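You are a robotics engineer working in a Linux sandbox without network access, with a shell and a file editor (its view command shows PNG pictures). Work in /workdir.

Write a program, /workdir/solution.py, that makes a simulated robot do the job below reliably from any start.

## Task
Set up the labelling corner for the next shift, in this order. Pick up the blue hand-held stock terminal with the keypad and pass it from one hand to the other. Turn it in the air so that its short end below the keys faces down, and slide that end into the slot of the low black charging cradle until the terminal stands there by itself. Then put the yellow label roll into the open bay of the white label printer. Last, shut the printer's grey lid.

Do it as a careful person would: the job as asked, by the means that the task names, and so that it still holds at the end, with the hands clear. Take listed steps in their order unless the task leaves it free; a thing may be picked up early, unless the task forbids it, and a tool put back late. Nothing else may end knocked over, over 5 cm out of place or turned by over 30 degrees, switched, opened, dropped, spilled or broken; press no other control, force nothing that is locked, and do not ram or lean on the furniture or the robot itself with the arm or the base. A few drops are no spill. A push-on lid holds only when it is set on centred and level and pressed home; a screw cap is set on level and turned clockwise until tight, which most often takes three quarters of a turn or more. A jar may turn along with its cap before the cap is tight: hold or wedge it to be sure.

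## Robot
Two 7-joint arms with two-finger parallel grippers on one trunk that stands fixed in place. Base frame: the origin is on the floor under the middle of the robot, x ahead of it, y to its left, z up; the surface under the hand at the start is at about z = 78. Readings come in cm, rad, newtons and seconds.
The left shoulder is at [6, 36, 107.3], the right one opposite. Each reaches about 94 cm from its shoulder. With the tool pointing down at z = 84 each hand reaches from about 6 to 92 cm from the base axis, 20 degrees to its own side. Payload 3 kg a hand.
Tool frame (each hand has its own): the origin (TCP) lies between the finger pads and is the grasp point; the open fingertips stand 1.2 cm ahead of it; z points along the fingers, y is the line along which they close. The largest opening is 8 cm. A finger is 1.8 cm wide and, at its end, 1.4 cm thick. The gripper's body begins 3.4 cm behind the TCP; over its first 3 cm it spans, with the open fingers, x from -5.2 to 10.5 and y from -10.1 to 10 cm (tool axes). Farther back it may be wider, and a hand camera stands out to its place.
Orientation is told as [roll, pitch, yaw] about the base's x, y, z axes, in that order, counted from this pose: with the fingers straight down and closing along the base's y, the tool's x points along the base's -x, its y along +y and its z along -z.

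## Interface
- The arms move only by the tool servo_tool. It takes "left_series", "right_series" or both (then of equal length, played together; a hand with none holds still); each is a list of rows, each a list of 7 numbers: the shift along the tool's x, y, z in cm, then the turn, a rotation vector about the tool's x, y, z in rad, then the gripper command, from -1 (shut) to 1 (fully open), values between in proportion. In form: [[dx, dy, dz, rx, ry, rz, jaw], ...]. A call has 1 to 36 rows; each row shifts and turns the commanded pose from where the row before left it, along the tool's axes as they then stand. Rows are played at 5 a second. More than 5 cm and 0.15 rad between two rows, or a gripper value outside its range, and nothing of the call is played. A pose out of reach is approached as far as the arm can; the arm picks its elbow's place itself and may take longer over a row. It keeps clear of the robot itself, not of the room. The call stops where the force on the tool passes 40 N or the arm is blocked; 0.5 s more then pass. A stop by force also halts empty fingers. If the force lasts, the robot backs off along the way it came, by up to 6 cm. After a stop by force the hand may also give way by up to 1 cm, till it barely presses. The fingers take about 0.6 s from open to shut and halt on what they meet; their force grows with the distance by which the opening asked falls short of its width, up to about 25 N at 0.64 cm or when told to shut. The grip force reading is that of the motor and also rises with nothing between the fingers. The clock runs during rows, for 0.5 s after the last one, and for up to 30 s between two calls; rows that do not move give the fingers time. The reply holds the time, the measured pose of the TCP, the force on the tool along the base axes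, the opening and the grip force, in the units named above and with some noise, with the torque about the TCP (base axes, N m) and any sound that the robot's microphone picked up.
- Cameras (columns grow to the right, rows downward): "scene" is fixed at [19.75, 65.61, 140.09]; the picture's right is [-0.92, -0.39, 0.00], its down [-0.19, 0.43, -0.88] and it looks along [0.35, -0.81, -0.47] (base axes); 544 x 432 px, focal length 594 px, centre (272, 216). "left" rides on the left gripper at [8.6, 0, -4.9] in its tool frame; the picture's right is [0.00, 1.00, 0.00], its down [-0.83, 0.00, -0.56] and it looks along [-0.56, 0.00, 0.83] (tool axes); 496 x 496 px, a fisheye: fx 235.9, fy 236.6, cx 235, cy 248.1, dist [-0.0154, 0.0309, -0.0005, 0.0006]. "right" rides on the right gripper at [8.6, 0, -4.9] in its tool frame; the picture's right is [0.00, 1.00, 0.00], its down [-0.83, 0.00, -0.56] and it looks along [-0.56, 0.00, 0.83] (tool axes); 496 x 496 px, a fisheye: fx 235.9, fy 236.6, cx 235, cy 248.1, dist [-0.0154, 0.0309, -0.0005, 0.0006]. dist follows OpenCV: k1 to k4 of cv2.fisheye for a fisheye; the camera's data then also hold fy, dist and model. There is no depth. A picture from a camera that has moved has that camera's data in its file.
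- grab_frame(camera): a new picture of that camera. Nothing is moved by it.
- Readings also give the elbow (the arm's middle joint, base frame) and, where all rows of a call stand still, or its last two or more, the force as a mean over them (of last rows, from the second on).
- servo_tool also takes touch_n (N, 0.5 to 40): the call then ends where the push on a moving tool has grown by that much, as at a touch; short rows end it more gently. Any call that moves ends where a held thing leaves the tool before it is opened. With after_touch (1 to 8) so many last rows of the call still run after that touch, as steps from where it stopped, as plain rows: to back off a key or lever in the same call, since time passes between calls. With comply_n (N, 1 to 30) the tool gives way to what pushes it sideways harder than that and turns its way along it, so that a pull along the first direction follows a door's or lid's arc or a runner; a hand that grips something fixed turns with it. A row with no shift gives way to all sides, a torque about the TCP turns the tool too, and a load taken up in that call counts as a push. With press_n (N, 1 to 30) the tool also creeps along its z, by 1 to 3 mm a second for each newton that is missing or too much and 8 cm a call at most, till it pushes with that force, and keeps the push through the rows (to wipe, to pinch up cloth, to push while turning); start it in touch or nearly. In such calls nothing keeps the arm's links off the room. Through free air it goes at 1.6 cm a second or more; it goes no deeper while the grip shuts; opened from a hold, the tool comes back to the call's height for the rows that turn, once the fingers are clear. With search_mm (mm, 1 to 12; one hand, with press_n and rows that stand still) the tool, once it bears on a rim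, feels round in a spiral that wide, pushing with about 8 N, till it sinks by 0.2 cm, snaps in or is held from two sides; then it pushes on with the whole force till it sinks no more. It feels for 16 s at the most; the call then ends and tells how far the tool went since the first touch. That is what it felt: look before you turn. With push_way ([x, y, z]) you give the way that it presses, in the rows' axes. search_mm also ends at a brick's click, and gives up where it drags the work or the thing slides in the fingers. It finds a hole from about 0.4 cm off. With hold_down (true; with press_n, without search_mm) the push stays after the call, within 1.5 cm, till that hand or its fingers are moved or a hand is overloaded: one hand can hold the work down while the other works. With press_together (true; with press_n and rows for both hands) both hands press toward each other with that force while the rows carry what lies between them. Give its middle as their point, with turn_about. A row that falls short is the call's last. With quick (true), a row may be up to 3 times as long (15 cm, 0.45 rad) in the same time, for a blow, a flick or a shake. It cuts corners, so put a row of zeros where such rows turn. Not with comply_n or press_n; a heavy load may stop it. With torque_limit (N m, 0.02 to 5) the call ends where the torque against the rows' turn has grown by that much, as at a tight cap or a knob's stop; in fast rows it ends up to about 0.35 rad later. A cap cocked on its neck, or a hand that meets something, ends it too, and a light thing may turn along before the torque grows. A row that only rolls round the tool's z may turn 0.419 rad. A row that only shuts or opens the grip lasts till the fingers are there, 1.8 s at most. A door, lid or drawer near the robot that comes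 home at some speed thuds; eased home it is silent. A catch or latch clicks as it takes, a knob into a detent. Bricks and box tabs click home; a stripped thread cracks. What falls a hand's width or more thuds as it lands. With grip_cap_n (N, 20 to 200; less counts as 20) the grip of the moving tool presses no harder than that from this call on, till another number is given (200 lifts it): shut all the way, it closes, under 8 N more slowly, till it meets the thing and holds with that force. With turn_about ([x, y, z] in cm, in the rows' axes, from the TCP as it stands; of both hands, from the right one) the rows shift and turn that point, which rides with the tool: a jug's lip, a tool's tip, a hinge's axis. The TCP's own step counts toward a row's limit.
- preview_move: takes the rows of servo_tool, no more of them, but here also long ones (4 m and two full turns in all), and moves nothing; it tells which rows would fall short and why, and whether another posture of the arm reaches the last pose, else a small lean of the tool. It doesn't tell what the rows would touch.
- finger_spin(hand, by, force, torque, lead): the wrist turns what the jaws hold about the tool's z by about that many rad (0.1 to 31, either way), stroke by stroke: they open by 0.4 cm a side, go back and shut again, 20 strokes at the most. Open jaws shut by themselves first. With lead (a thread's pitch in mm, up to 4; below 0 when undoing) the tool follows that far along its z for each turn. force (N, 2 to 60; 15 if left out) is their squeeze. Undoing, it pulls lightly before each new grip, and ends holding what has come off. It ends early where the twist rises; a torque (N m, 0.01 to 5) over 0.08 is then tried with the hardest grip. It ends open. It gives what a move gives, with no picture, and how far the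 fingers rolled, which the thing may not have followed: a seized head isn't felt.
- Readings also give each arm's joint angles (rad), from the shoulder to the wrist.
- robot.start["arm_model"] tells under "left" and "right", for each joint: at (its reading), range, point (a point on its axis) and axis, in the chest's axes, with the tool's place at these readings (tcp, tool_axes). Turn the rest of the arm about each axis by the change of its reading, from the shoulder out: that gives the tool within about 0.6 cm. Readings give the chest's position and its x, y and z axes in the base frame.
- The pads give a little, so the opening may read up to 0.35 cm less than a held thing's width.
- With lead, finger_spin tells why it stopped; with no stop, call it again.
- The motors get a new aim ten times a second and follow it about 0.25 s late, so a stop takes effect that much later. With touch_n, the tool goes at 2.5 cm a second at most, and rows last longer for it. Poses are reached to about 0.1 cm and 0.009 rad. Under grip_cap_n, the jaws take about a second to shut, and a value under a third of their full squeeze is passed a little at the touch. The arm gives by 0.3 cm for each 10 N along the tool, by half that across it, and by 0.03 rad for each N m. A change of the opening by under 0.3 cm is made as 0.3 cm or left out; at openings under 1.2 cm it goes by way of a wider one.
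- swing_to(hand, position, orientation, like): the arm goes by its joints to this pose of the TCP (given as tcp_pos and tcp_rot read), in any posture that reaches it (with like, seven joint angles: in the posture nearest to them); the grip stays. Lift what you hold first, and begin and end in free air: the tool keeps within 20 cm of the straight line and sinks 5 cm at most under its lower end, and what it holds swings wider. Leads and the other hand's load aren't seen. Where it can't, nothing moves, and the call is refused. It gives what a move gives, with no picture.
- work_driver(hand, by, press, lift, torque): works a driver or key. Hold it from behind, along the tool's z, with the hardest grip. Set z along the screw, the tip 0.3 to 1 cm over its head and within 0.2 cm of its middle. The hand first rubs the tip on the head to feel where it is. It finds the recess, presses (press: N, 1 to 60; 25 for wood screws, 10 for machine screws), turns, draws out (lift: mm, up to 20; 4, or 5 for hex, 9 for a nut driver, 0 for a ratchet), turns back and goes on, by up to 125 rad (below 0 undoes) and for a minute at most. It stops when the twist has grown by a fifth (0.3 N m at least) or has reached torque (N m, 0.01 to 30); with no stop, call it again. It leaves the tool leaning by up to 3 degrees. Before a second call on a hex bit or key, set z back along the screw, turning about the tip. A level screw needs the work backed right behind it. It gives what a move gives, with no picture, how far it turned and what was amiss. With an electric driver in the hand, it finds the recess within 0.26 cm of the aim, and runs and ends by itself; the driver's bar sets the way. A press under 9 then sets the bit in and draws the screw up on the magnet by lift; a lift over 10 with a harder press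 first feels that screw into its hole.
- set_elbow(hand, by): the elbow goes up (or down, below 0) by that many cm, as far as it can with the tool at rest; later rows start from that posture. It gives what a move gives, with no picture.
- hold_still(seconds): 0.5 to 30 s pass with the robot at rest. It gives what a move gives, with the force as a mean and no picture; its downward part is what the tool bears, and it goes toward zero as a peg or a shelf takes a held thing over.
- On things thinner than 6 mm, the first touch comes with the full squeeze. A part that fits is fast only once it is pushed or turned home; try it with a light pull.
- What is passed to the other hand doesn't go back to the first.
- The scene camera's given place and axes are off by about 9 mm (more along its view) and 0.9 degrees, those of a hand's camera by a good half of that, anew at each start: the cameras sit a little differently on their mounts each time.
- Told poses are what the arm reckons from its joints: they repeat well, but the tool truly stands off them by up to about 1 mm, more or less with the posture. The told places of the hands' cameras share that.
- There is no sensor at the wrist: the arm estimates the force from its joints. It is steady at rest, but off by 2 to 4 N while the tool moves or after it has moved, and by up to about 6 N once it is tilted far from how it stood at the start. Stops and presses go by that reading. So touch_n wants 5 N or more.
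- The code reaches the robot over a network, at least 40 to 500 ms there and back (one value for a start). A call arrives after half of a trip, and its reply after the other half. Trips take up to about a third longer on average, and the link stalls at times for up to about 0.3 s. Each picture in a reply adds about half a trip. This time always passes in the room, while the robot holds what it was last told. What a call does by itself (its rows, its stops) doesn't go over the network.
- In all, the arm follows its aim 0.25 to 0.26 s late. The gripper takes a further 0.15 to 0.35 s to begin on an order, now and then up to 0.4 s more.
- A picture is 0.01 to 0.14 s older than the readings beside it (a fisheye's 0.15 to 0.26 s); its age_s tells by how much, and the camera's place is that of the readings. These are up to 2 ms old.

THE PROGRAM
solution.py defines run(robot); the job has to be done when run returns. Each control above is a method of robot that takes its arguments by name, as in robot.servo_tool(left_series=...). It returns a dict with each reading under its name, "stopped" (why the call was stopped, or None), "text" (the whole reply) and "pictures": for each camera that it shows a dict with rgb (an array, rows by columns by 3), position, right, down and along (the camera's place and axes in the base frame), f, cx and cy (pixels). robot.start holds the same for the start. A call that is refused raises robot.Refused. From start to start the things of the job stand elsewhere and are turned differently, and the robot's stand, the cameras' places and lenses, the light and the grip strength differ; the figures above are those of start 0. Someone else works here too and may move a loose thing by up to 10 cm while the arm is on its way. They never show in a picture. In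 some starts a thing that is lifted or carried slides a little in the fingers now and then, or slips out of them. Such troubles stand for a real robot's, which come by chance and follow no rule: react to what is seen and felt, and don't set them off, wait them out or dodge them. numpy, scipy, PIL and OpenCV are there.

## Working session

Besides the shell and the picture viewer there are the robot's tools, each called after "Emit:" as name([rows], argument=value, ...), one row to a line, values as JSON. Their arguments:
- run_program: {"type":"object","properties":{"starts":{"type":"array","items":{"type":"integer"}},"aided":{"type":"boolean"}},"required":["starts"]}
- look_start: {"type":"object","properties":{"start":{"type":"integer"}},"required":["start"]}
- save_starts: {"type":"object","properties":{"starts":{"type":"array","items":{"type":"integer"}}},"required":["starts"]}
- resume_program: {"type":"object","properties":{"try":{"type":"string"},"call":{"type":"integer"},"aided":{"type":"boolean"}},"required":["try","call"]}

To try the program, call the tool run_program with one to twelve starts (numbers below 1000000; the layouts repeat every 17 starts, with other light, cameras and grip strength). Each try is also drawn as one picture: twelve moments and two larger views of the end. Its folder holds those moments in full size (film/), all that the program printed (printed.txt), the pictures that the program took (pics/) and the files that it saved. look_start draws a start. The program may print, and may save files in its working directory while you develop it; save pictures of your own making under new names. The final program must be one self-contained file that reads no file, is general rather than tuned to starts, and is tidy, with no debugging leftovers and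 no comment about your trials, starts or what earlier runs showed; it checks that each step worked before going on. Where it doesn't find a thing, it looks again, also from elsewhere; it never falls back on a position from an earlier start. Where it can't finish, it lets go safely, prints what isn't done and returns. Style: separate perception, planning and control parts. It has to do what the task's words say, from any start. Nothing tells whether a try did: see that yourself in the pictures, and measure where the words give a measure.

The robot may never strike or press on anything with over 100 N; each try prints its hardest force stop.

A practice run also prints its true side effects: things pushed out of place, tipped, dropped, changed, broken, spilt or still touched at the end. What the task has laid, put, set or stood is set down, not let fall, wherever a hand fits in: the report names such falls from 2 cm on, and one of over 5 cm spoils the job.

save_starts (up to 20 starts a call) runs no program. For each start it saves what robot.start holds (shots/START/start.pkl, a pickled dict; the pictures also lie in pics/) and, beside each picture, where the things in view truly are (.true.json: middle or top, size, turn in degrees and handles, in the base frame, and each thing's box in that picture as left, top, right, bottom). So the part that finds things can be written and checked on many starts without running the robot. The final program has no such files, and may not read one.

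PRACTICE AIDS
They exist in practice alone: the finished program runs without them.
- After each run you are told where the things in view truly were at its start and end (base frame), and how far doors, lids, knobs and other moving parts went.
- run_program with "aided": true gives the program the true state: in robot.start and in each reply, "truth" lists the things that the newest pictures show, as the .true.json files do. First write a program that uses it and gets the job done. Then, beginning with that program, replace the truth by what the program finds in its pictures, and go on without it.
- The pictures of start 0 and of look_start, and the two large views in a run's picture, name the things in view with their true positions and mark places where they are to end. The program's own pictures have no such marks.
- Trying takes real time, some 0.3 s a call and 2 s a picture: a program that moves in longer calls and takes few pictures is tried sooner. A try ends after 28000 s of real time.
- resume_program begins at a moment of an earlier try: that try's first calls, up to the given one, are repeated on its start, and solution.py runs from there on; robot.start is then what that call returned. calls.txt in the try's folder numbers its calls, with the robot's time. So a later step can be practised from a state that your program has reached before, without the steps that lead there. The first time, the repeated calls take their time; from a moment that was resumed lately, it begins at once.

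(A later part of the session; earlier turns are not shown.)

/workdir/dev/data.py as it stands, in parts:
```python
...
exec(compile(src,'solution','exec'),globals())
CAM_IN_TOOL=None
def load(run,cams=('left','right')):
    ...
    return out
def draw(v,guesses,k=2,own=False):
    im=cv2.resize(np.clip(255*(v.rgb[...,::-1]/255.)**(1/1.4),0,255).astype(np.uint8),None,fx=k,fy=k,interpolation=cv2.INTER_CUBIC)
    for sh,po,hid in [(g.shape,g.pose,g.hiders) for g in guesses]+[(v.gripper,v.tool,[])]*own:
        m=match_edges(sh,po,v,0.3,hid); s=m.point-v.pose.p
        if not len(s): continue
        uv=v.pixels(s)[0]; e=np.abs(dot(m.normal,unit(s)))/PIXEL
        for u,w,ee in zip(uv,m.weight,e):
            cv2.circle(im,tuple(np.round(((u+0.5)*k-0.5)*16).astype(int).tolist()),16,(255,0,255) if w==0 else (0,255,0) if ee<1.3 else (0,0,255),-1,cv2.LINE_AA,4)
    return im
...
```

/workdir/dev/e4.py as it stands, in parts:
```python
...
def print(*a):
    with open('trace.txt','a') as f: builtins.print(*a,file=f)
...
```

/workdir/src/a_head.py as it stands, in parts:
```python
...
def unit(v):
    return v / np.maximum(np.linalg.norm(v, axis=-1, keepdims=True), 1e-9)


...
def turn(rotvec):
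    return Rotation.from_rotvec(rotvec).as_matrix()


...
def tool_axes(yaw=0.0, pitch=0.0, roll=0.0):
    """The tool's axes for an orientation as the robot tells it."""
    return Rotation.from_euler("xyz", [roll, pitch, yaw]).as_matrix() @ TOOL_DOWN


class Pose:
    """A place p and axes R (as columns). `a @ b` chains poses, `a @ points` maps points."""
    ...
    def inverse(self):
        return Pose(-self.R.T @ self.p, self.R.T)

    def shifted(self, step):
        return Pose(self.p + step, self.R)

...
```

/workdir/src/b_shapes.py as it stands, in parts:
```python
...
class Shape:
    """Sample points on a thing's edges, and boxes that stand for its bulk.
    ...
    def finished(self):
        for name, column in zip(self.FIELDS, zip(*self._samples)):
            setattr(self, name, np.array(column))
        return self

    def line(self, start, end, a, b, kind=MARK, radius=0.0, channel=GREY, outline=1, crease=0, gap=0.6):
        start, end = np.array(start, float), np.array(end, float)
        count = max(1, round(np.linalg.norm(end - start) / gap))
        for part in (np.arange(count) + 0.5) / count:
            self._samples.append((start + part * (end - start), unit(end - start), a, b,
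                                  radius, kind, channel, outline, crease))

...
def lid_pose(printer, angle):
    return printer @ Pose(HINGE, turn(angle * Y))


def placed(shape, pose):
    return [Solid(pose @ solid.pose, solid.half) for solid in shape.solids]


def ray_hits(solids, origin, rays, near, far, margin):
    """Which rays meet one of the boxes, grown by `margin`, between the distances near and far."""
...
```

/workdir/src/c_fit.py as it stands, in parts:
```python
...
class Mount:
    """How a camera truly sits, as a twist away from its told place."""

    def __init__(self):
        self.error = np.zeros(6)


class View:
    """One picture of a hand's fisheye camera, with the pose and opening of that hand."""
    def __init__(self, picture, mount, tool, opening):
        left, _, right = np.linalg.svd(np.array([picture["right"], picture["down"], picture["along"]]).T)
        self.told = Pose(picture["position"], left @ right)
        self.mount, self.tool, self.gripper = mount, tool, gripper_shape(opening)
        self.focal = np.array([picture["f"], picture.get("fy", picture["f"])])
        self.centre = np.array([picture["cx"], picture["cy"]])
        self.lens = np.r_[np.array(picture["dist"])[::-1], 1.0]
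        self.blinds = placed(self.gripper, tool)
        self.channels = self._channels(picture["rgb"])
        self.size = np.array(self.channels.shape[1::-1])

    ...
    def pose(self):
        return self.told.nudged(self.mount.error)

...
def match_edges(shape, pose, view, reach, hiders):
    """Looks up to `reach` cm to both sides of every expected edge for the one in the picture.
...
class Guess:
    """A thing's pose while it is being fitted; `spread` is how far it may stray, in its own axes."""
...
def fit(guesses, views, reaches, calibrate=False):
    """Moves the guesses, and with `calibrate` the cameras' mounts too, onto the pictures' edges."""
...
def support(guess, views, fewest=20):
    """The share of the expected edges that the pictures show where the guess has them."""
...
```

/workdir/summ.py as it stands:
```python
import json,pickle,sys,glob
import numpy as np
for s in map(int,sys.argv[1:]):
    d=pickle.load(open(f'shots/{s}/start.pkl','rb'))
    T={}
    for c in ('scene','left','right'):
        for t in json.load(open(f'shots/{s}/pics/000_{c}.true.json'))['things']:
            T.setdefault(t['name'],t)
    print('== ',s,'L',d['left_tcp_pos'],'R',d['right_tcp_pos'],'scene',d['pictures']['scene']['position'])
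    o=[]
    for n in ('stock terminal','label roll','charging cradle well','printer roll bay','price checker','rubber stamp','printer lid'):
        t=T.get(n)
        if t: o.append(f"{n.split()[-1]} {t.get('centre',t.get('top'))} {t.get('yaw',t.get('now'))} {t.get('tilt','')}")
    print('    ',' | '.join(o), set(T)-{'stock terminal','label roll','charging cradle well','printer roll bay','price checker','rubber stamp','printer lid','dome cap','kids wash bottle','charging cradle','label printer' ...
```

```bash
cd /workdir && python - <<'E'
import re
s=open('src/c_fit.py').read()
s=s.replace('''    """How a camera truly sits, as a twist away from its told place."""

    def __init__(self):
        self.error = np.zeros(6)
''','''    """Where a camera is told to sit on its tool, and the twist by which it is truly off."""

    def __init__(self, picture, tool):
        left, _, right = np.linalg.svd(np.array([picture["right"], picture["down"], picture["along"]]).T)
        self.told = tool.inverse() @ Pose(picture["position"], left @ right)
        self.error = np.zeros(6)
''')
s=s.replace('''        left, _, right = np.linalg.svd(np.array([picture["right"], picture["down"], picture["along"]]).T)
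        self.told = Pose(picture["position"], left @ right)
        self.mount, self.tool, self.gripper''','''        self.told = tool @ mount.told
        self.mount, self.tool, self.gripper''')
open('src/c_fit.py','w').write(s)
d=open('dev/data.py').read()
a=d.index('CAM_IN_TOOL'); b=d.index('def draw')
d=d[:a]+'''import json
np.set_printoptions(precision=2,suppress=True,linewidth=200)
def tcp(st,c): return Pose(st[c+'_tcp_pos'],tool_axes(*st[c+'_tcp_rot'][::-1]))
def load(run,cams=('left','right'),settled=None):
    M={}; out=[]
    settled=settled if settled is not None else not run.startswith(('003','004','005'))
    for e in pickle.load(open(f'/workdir/runs/{run}/log.pkl','rb')):
        c=e['cam']
        if c not in cams: continue
        st=e['st']; pic=e['reply']['pictures'][c]
        tool=tcp(st,c)
        if c not in M: M[c]=Mount(pic,tool)
        if not settled:
            M[c].told=Pose([8.6,0,-4.9],np.array([[0,1,0],[-0.8265,0,-0.563],[-0.563,0,0.8265]]).T)
            cam=Mount(pic,Pose()).told; tool=cam@M[c].told.inverse()
        v=View(pic,M[c],tool,st[c+'_grip_width']); v.cam=c; v.rgb=pic['rgb']; v.tag=e['tag']; v.st=st
        v.truth={t['name']:t for t in (e['reply'].get('truth') or [])}
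        out.append(v)
    return out
def load_start(s):
    st=pickle.load(open(f'/workdir/shots/{s}/start.pkl','rb')); out=[]
    T={t['name']:t for f in glob.glob(f'/workdir/shots/{s}/pics/*.true.json') for t in json.load(open(f))['things']}
    for c in ('left','right'):
        p=st['pictures'][c]; v=View(p,Mount(p,tcp(st,c)),tcp(st,c),st[c+'_grip_width']); v.cam=c; v.rgb=p['rgb']; v.truth=T; out.append(v)
    return out
def true_poses(views):
    T={}
    for v in views: T.update(v.truth)
    yaw=lambda n:turn(np.radians(T[n]['yaw']+90)*Z)
    pr=Pose([T['printer lid']['pivot'][0]-5.55,T['printer lid']['pivot'][1],78])
    return dict(printer=pr,cradle=Pose([*T['charging cradle']['centre'][:2],78],yaw('charging cradle')),terminal=Pose(T['stock terminal']['centre'],yaw('stock terminal')),roll=Pose(T['label roll']['centre']))
'''+d[b:]
open('dev/data.py','w').write(d)
E
cat > /tmp/t2.py <<'E'
exec(open('/workdir/dev/data.py').read())
# objects-only calibration, then residuals per model line
import collections
real=gripper_shape
def groups(shape):
    g=[];k=0
    for i in range(len(shape.point)):
        if i and not(np.allclose(shape.tangent[i],shape.tangent[i-1],atol=0.5) and np.linalg.norm(shape.point[i]-shape.point[i-1])<0.9 and np.allclose(shape.b[i],shape.b[i-1],atol=0.6)): k+=1
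        g.append(k)
    return np.array(g)
acc=collections.defaultdict(list)
for run in ['002_start0']+[f'005_start{s}' for s in (1,2,7,11,13,14)]:
    V=load(run); V=V if run.startswith('002') else V[:10]
    P=true_poses(V); S=dict(printer=PRINTER,cradle=CRADLE,terminal=TERMINAL,roll=ROLL)
    G={n:Guess(S[n],P[n],[.1,.1,.02,.001,.001,.003]) for n in P}
    for n in G: G[n].hiders=sum([placed(S[m],P[m]) for m in P if m!=n],[])
    keep=[v.gripper for v in V]
    for v in V:
        e=Shape(); e.line([0,0,-50],[0,1,-50],X,Y); v.gripper=e.finished()
    fit(list(G.values()),V,(1.2,0.8,0.5,0.3,0.3,0.2),True)
    print(run,[ (c,[v.mount.error*[1,1,1,100,100,100] for v in V if v.cam==c][:1]) for c in HANDS],[round(support(g,V),2) for g in G.values()])
    for v,k in zip(V,keep):
        v.gripper=k
        for n,sh,po,hid in [('grip',k,v.tool,[])]+[(n,g.shape,g.pose,g.hiders) for n,g in G.items()]:
            m=match_edges(sh,po,v,0.3,hid); e=-dot(m.normal,m.point-v.pose.p); gr=groups(sh)
            for i,ee,w in zip(m.index,e,m.weight): acc[n,gr[i]].append((ee,w,i))
S['grip']=keep[0]
for (n,g),a in sorted(acc.items()):
    a=np.array(a); ok=a[:,1]>0.3; sh=S[n]; i=np.flatnonzero(groups(sh)==g)
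    if len(a)<60 or (n=='terminal' and len(i)==1): continue
    q=np.percentile(a[ok,0],[25,50,75]) if ok.any() else np.zeros(3)
    print(n,g,sh.point[i[0]],sh.point[i[-1]],'n',len(a),'found %.2f'%ok.mean(),q)
E
python /tmp/t2.py
```

```text
002_start0 [('left', [array([-0.21,  0.23, -0.68, -0.37, -0.16, -0.14])]), ('right', [])] [np.float64(0.93), np.float64(0.72), np.float64(0.92), np.float64(0.95)]
005_start1 [('left', [array([ 0.44,  0.02,  0.15, -0.87,  0.74,  0.4 ])]), ('right', [array([ 0.1 , -0.26,  0.18, -0.26,  0.25, -0.01])])] [np.float64(0.95), np.float64(0.77), np.float64(0.95), np.float64(0.93)]
005_start2 [('left', [array([ 0.5 , -0.02, -0.45, -0.25, -0.79,  0.71])]), ('right', [array([ 0.41,  0.14, -1.12, -0.02,  0.21,  0.92])])] [np.float64(0.84), np.float64(0.76), np.float64(0.9), np.float64(0.86)]
005_start7 [('left', [array([-0.51,  0.48,  0.19,  0.22, -0.42,  0.61])]), ('right', [array([ 0.58, -0.08,  0.88, -1.1 , -0.21,  0.89])])] [np.float64(0.95), np.float64(0.73), np.float64(0.92), np.float64(0.88)]
005_start11 [('left', [array([-0.23, -0.27, -0.44,  0.94,  0.04,  0.54])]), ('right', [array([-0.4 ,  0.62,  0.86,  0.53, -0.73, -0.06])])] [np.float64(0.94), np.float64(0.74), np.float64(0.97), np.float64(0.92)]
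005_start13 [('left', [array([ 0.11, -0.47, -1.04,  0.66,  0.32,  0.92])]), ('right', [array([-0.6 ,  0.25, -1.16, -0.85,  0.91,  0.79])])] [np.float64(0.92), np.float64(0.7), np.float64(0.93), np.float64(0.95)]
005_start14 [('left', [array([-0.07, -0.3 ,  0.17,  0.63,  0.13, -0.25])]), ('right', [array([ 0.  , -0.08,  0.34, -0.28,  0.13, -0.15])])] [np.float64(0.95), np.float64(0.73), np.float64(0.98), np.float64(0.94)]
cradle 0 [ 4.7  -4.59  1.5 ] [4.7  4.59 1.5 ] n 74 found 1.00 [-0.06 -0.02  0.02]
cradle 1 [-4.7  -4.59  1.5 ] [-4.7   4.59  1.5 ] n 880 found 0.96 [-0.08  0.    0.09]
cradle 2 [-4.41  4.9   1.5 ] [4.41 4.9  1.5 ] n 511 found 0.70 [-0.2  -0.05  0.04]
cradle 3 [-4.41 -4.9   1.5 ] [ 4.41 -4.9   1.5 ] n 499 found 0.70 [-0.23 -0.11  0.01]
cradle 6 [-4.7  4.9  0.6] [-4.7  4.9  1.2] n 76 found 1.00 [-0.22 -0.16 -0.11]
cradle 8 [ 2.85 -4.29  7.4 ] [2.85 4.29 7.4 ] n 681 found 0.91 [-0.    0.05  0.12]
cradle 9 [ 1.75 -4.29  7.4 ] [1.75 4.29 7.4 ] n 683 found 1.00 [0.01 0.06 0.13]
cradle 10 [2.02 4.6  7.4 ] [2.57 4.6  7.4 ] n 92 found 0.71 [-0.33 -0.03  0.06]
cradle 11 [ 2.02 -4.6   7.4 ] [ 2.57 -4.6   7.4 ] n 107 found 0.80 [-0.1   0.01  0.07]
cradle 12 [2.85 4.6  2.11] [2.85 4.6  7.09] n 171 found 0.92 [0.02 0.11 0.19]
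cradle 13 [ 2.85 -4.6   2.11] [ 2.85 -4.6   7.09] n 183 found 1.00 [0.01 0.07 0.15]
cradle 14 [1.75 4.6  2.11] [1.75 4.6  7.09] n 128 found 0.62 [-0.04  0.01  0.1 ]
cradle 15 [ 1.75 -4.6   2.11] [ 1.75 -4.6   7.09] n 152 found 0.97 [-0.1  -0.02  0.06]
cradle 16 [-1.75 -4.29  4.4 ] [-1.75  4.29  4.4 ] n 785 found 1.00 [0.03 0.1  0.18]
cradle 17 [-2.25 -4.29  4.4 ] [-2.25  4.29  4.4 ] n 801 found 1.00 [0.09 0.18 0.22]
cradle 20 [-1.75  4.6   2.12] [-1.75  4.6   4.08] n 76 found 0.84 [-0.13  0.07  0.19]
cradle 21 [-1.75 -4.6   2.12] [-1.75 -4.6   4.08] n 71 found 0.92 [-0.14  0.01  0.24]
cradle 22 [-2.25  4.6   2.12] [-2.25  4.6   4.08] n 134 found 0.70 [0.07 0.12 0.17]
cradle 23 [-2.25 -4.6   2.12] [-2.25 -4.6   4.08] n 108 found 0.95 [0.03 0.08 0.14]
cradle 26 [-0.86  4.6   5.  ] [0.86 4.6  5.  ] n 193 found 0.67 [-0.52 -0.05  0.08]
cradle 27 [-0.86  4.1   5.  ] [0.86 4.1  5.  ] n 194 found 1.00 [-0.01  0.04  0.1 ]
cradle 28 [1.15 4.6  2.12] [1.15 4.6  4.68] n 95 found 0.65 [-0.07  0.16  0.42]
cradle 29 [1.15 4.1  2.12] [1.15 4.1  4.68] n 139 found 0.71 [-0.13 -0.04  0.04]
cradle 34 [-0.86 -4.1   5.  ] [ 0.86 -4.1   5.  ] n 220 found 1.00 [-0.05  0.03  0.1 ]
cradle 35 [-0.86 -4.6   5.  ] [ 0.86 -4.6   5.  ] n 220 found 0.68 [-0.01  0.06  0.12]
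cradle 36 [ 1.15 -4.1   2.12] [ 1.15 -4.1   4.68] n 140 found 0.78 [-0.26 -0.05  0.04]
cradle 37 [ 1.15 -4.6   2.12] [ 1.15 -4.6   4.68] n 87 found 0.91 [0.07 0.24 0.35]
cradle 39 [-1.15 -4.6   2.12] [-1.15 -4.6   4.68] n 68 found 0.99 [0.03 0.09 0.21]
grip 0 [ 2.2  -5.7  -3.64] [ 2.2   5.7  -3.64] n 1310 found 0.99 [-0.05  0.03  0.1 ]
grip 1 [ 0.88 -4.85 -0.42] [ 0.88 -4.85  0.62] n 608 found 1.00 [0.02 0.04 0.11]
grip 2 [ 0.62 -4.85 -0.7 ] [-0.62 -4.85 -0.7 ] n 684 found 1.00 [-0.15 -0.12 -0.04]
grip 3 [ 0.88 -4.27  0.87] [ 0.88 -5.18  0.87] n 456 found 0.99 [-0.    0.03  0.07]
grip 4 [ 0.88 -5.33 -0.4 ] [ 0.88 -5.33  0.6 ] n 456 found 0.97 [0.02 0.05 0.09]
grip 5 [ 0.91 -5.56 -0.98] [ 0.99 -6.4  -2.07] n 608 found 0.97 [0.01 0.06 0.1 ]
grip 6 [ 1.03 -6.62 -2.56] [ 1.03 -6.62 -2.99] n 228 found 0.99 [-0.11 -0.08 -0.02]
grip 7 [ 0.88  4.85 -0.42] [0.88 4.85 0.62] n 608 found 1.00 [0.08 0.12 0.15]
grip 8 [ 0.62  4.85 -0.7 ] [-0.62  4.85 -0.7 ] n 684 found 1.00 [-0.05 -0.03  0.  ]
grip 9 [0.88 4.27 0.87] [0.88 5.18 0.87] n 456 found 1.00 [-0.02  0.02  0.05]
grip 10 [ 0.88  5.33 -0.4 ] [0.88 5.33 0.6 ] n 456 found 1.00 [-0.25  0.07  0.12]
grip 11 [ 0.91  5.56 -0.98] [ 0.99  6.4  -2.07] n 608 found 0.95 [0.06 0.1  0.15]
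grip 12 [ 1.03  6.62 -2.56] [ 1.03  6.62 -2.99] n 228 found 0.94 [-0.04 -0.01  0.01]
printer 0 [-11.25  -3.69   3.5 ] [-11.25   3.69   3.5 ] n 777 found 1.00 [0.01 0.04 0.08]
printer 1 [-16.25  -3.69   3.5 ] [-16.25   3.69   3.5 ] n 165 found 0.98 [-0.04 -0.    0.03]
printer 3 [-16.25  -3.69   3.3 ] [-16.25   3.69   3.3 ] n 759 found 1.00 [-0.03  0.01  0.04]
printer 4 [-15.94   4.     3.5 ] [-11.56   4.     3.5 ] n 211 found 0.99 [-0.02  0.01  0.04]
printer 5 [-15.94  -4.     3.5 ] [-11.56  -4.     3.5 ] n 399 found 1.00 [-0.03  0.    0.05]
printer 6 [-15.94   4.     3.3 ] [-11.56   4.     3.3 ] n 323 found 0.98 [-0.01  0.03  0.07]
printer 7 [-15.94  -4.     3.3 ] [-11.56  -4.     3.3 ] n 143 found 0.97 [-0.07 -0.03  0.02]
printer 13 [ 4.85 -4.59  1.4 ] [4.85 4.59 1.4 ] n 475 found 0.97 [0.05 0.09 0.15]
printer 14 [-4.55 -4.9   1.4 ] [ 4.55 -4.9   1.4 ] n 345 found 0.99 [0.04 0.11 0.17]
printer 15 [-4.55  4.9   1.4 ] [4.55 4.9  1.4 ] n 115 found 1.00 [0.06 0.1  0.16]
printer 16 [-8.65 -4.    9.03] [-8.76 -4.43  9.03] n 786 found 1.00 [-0.03  0.    0.05]
printer 17 [-4.2 -4.9  9. ] [ 4.2 -4.9  9. ] n 796 found 1.00 [-0.08 -0.02  0.03]
printer 18 [-10.2  -5.9   9. ] [ 4.2 -5.9  9. ] n 1416 found 1.00 [-0.08  0.    0.09]
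printer 19 [-4.85 -2.31  9.  ] [-4.85 -4.19  9.  ] n 243 found 1.00 [-0.19 -0.14 -0.09]
printer 20 [-10.2  -6.    1.4] [ 4.7 -6.   1.4] n 438 found 1.00 [0.07 0.12 0.17]
printer 21 [-8.65  4.    9.03] [-8.76  3.57  9.03] n 698 found 1.00 [-0.03  0.01  0.05]
printer 22 [-4.2  4.9  9. ] [4.2 4.9 9. ] n 829 found 1.00 [-0.1  -0.06  0.02]
printer 23 [-10.2   5.9   9. ] [4.2 5.9 9. ] n 1377 found 1.00 [-0.05  0.01  0.06]
printer 24 [-4.85  2.31  9.  ] [-4.85  4.19  9.  ] n 225 found 1.00 [-0.16 -0.12 -0.05]
printer 25 [-10.2   6.    1.4] [4.7 6.  1.4] n 866 found 1.00 [0.05 0.1  0.17]
roll 0 [ 0.    0.   -2.48] [0.   0.   2.48] n 493 found 0.90 [-0.06  0.01  0.09]
roll 1 [3.1 0.  3.1] [ 3.02 -0.69  3.1 ] n 1366 found 0.95 [-0.03  0.01  0.05]
roll 2 [1.25 0.   3.1 ] [ 1.13 -0.54  3.1 ] n 700 found 1.00 [-0.11 -0.08 -0.04]
roll 3 [0.   0.   2.48] [ 0.    0.   -2.48] n 432 found 0.91 [-0.04  0.    0.08]
roll 4 [ 3.1  0.  -3.1] [ 3.02 -0.69 -3.1 ] n 781 found 1.00 [-0.11 -0.06 -0.02]
terminal 0 [ 7.15 -2.61  0.6 ] [7.15 2.61 0.6 ] n 590 found 1.00 [-0.07 -0.03 -0.  ]
terminal 1 [-7.15 -2.61  0.6 ] [-7.15  2.61  0.6 ] n 426 found 1.00 [-0.14 -0.11 -0.08]
terminal 2 [ 7.15 -2.61 -0.6 ] [ 7.15  2.61 -0.6 ] n 133 found 1.00 [-0.28 -0.19 -0.12]
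terminal 3 [-7.15 -2.61 -0.6 ] [-7.15  2.61 -0.6 ] n 290 found 1.00 [-0.21 -0.15 -0.08]
terminal 4 [-6.85  2.9   0.6 ] [6.85 2.9  0.6 ] n 956 found 1.00 [-0.06 -0.04 -0.01]
terminal 5 [-6.85 -2.9   0.6 ] [ 6.85 -2.9   0.6 ] n 1251 found 1.00 [-0.05 -0.03 -0.  ]
terminal 6 [-6.85  2.9  -0.6 ] [ 6.85  2.9  -0.6 ] n 816 found 1.00 [-0.15 -0.1  -0.05]
terminal 7 [-6.85 -2.9  -0.6 ] [ 6.85 -2.9  -0.6 ] n 495 found 1.00 [-0.19 -0.14 -0.08]
terminal 10 [-7.15  2.9  -0.3 ] [-7.15  2.9   0.3 ] n 89 found 1.00 [-0.18 -0.14 -0.1 ]
terminal 12 [ 2.2  -2.44  1.22] [2.2  2.44 1.22] n 675 found 0.99 [0.04 0.07 0.1 ]
terminal 13 [ 6.75 -2.44  1.22] [6.75 2.44 1.22] n 657 found 1.00 [-0.1  -0.06 -0.02]
terminal 14 [ 2.48 -2.75  1.22] [ 6.47 -2.75  1.22] n 581 found 0.87 [-0.02  0.03  0.06]
terminal 15 [2.48 2.75 1.22] [6.47 2.75 1.22] n 599 found 0.91 [-0.    0.04  0.07]
```

```bash
cd /workdir && cat > /tmp/t3.py <<'E'
exec(open('/workdir/dev/data.py').read())
import collections
A=collections.defaultdict(list)
sets=[load_start(s) for s in range(17)]+[load(f'005_start{s}')[:10] for s in (1,2,7,11,13,14)]
for V in sets:
    P=true_poses(V)
    for v in V:
        sol={n:placed(s,P[n]) for n,s in dict(printer=PRINTER,cradle=CRADLE,terminal=TERMINAL,roll=ROLL).items()}
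        g=lambda xs,ys,z:np.stack(np.broadcast_arrays(*np.meshgrid(xs,ys),z),-1)
        d=unit((v.pose.p-P['roll'].p)*[1,1,0])
        pts=dict(term=P['terminal']@g(np.linspace(-6.5,-5,3),np.linspace(-2,2,5),1.3),
          cradle=P['cradle']@g(np.linspace(-3,2,5),np.linspace(-3,3,5),5.4),
          ptop=P['printer']@g([-7,-6.5],[-4,-3,3,4],9.1),
          tray=P['printer']@g([-15,-14],[-2,0,2],3.6),
          lid=lid_pose(P['printer'],np.radians(100))@g([-9,-7,-5],[-3,0,3],-0.3),
          counter=P['cradle']@g([-40,-35,-20],[-5,-3,0],0.),
          rtop=P['roll']@(2.2*np.array([[X,Y,-X,-Y]])+3.15*Z),
          rside=P['roll']@(3.15*d+np.array([[-Z,0*Z,Z]])))
        for n,p in pts.items():
            val,ok=v.at(p); r=(p-v.pose.p).reshape(-1,3)
            ok=ok.ravel()&~ray_hits(sum(sol.values(),[]),v.pose.p,r,0,0.97,0.0)
            if n=='rside' and dot(unit(r[0]),d)>-0.4: continue
            if ok.mean()>0.6:
                m=np.median(val.reshape(-1,3)[ok],0); A[n].append([m[0],m[1]/(m[0]+0.1),m[2]/(m[0]+0.1)])
for n,a in A.items():
    print(n,len(a),*[np.percentile(np.array(a)[:,k],[0,10,50,90,100]) for k in range(3)])
E
python /tmp/t3.py
```

```text
Traceback (most recent call last):
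  File "/tmp/t3.py", line 6, in <module>
    P=true_poses(V)
  File "<string>", line 35, in true_poses
KeyError: 'charging cradle'
```

```bash
cd /workdir && python - <<'E'
d=open('dev/data.py').read()
d=d.replace("cradle=Pose([*T['charging cradle']['centre'][:2],78],yaw('charging cradle'))","cradle=Pose([*T['charging cradle']['centre'][:2],78],yaw('charging cradle')) if 'charging cradle' in T else pr.shifted([5.25,16,0])")
open('dev/data.py','w').write(d)
E
python /tmp/t3.py
```

```text
term 90 [0.36 0.44 0.52 0.75 0.83] [0.36 0.45 0.59 0.66 0.7 ] [-0.53 -0.5  -0.45 -0.35 -0.28]
cradle 69 [0.04 0.06 0.08 0.12 0.75] [0.   0.06 0.11 0.15 0.17] [-0.15 -0.12 -0.09 -0.06 -0.01]
ptop 77 [0.6  0.82 1.04 1.17 1.55] [-0.07 -0.05 -0.02 -0.01  0.02] [-0.01  0.    0.01  0.04  0.05]
tray 87 [0.18 0.22 0.29 0.55 0.83] [-0.03  0.01  0.06  0.1   0.12] [-0.11 -0.09 -0.06 -0.01  0.01]
lid 49 [0.23 0.26 0.31 0.39 0.46] [0.17 0.19 0.22 0.25 0.29] [-0.24 -0.22 -0.18 -0.16 -0.14]
counter 89 [0.64 0.7  0.85 1.07 1.2 ] [-0.03 -0.02 -0.    0.02  0.04] [-0.03 -0.01  0.    0.02  0.03]
rtop 52 [0.44 0.85 1.26 1.47 1.71] [-0.26 -0.12 -0.04 -0.02 -0.  ] [-0.    0.01  0.03  0.11  0.23]
rside 48 [0.41 0.48 0.58 0.71 0.8 ] [-0.69 -0.68 -0.64 -0.59 -0.41] [0.41 0.57 0.63 0.66 0.67]
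```

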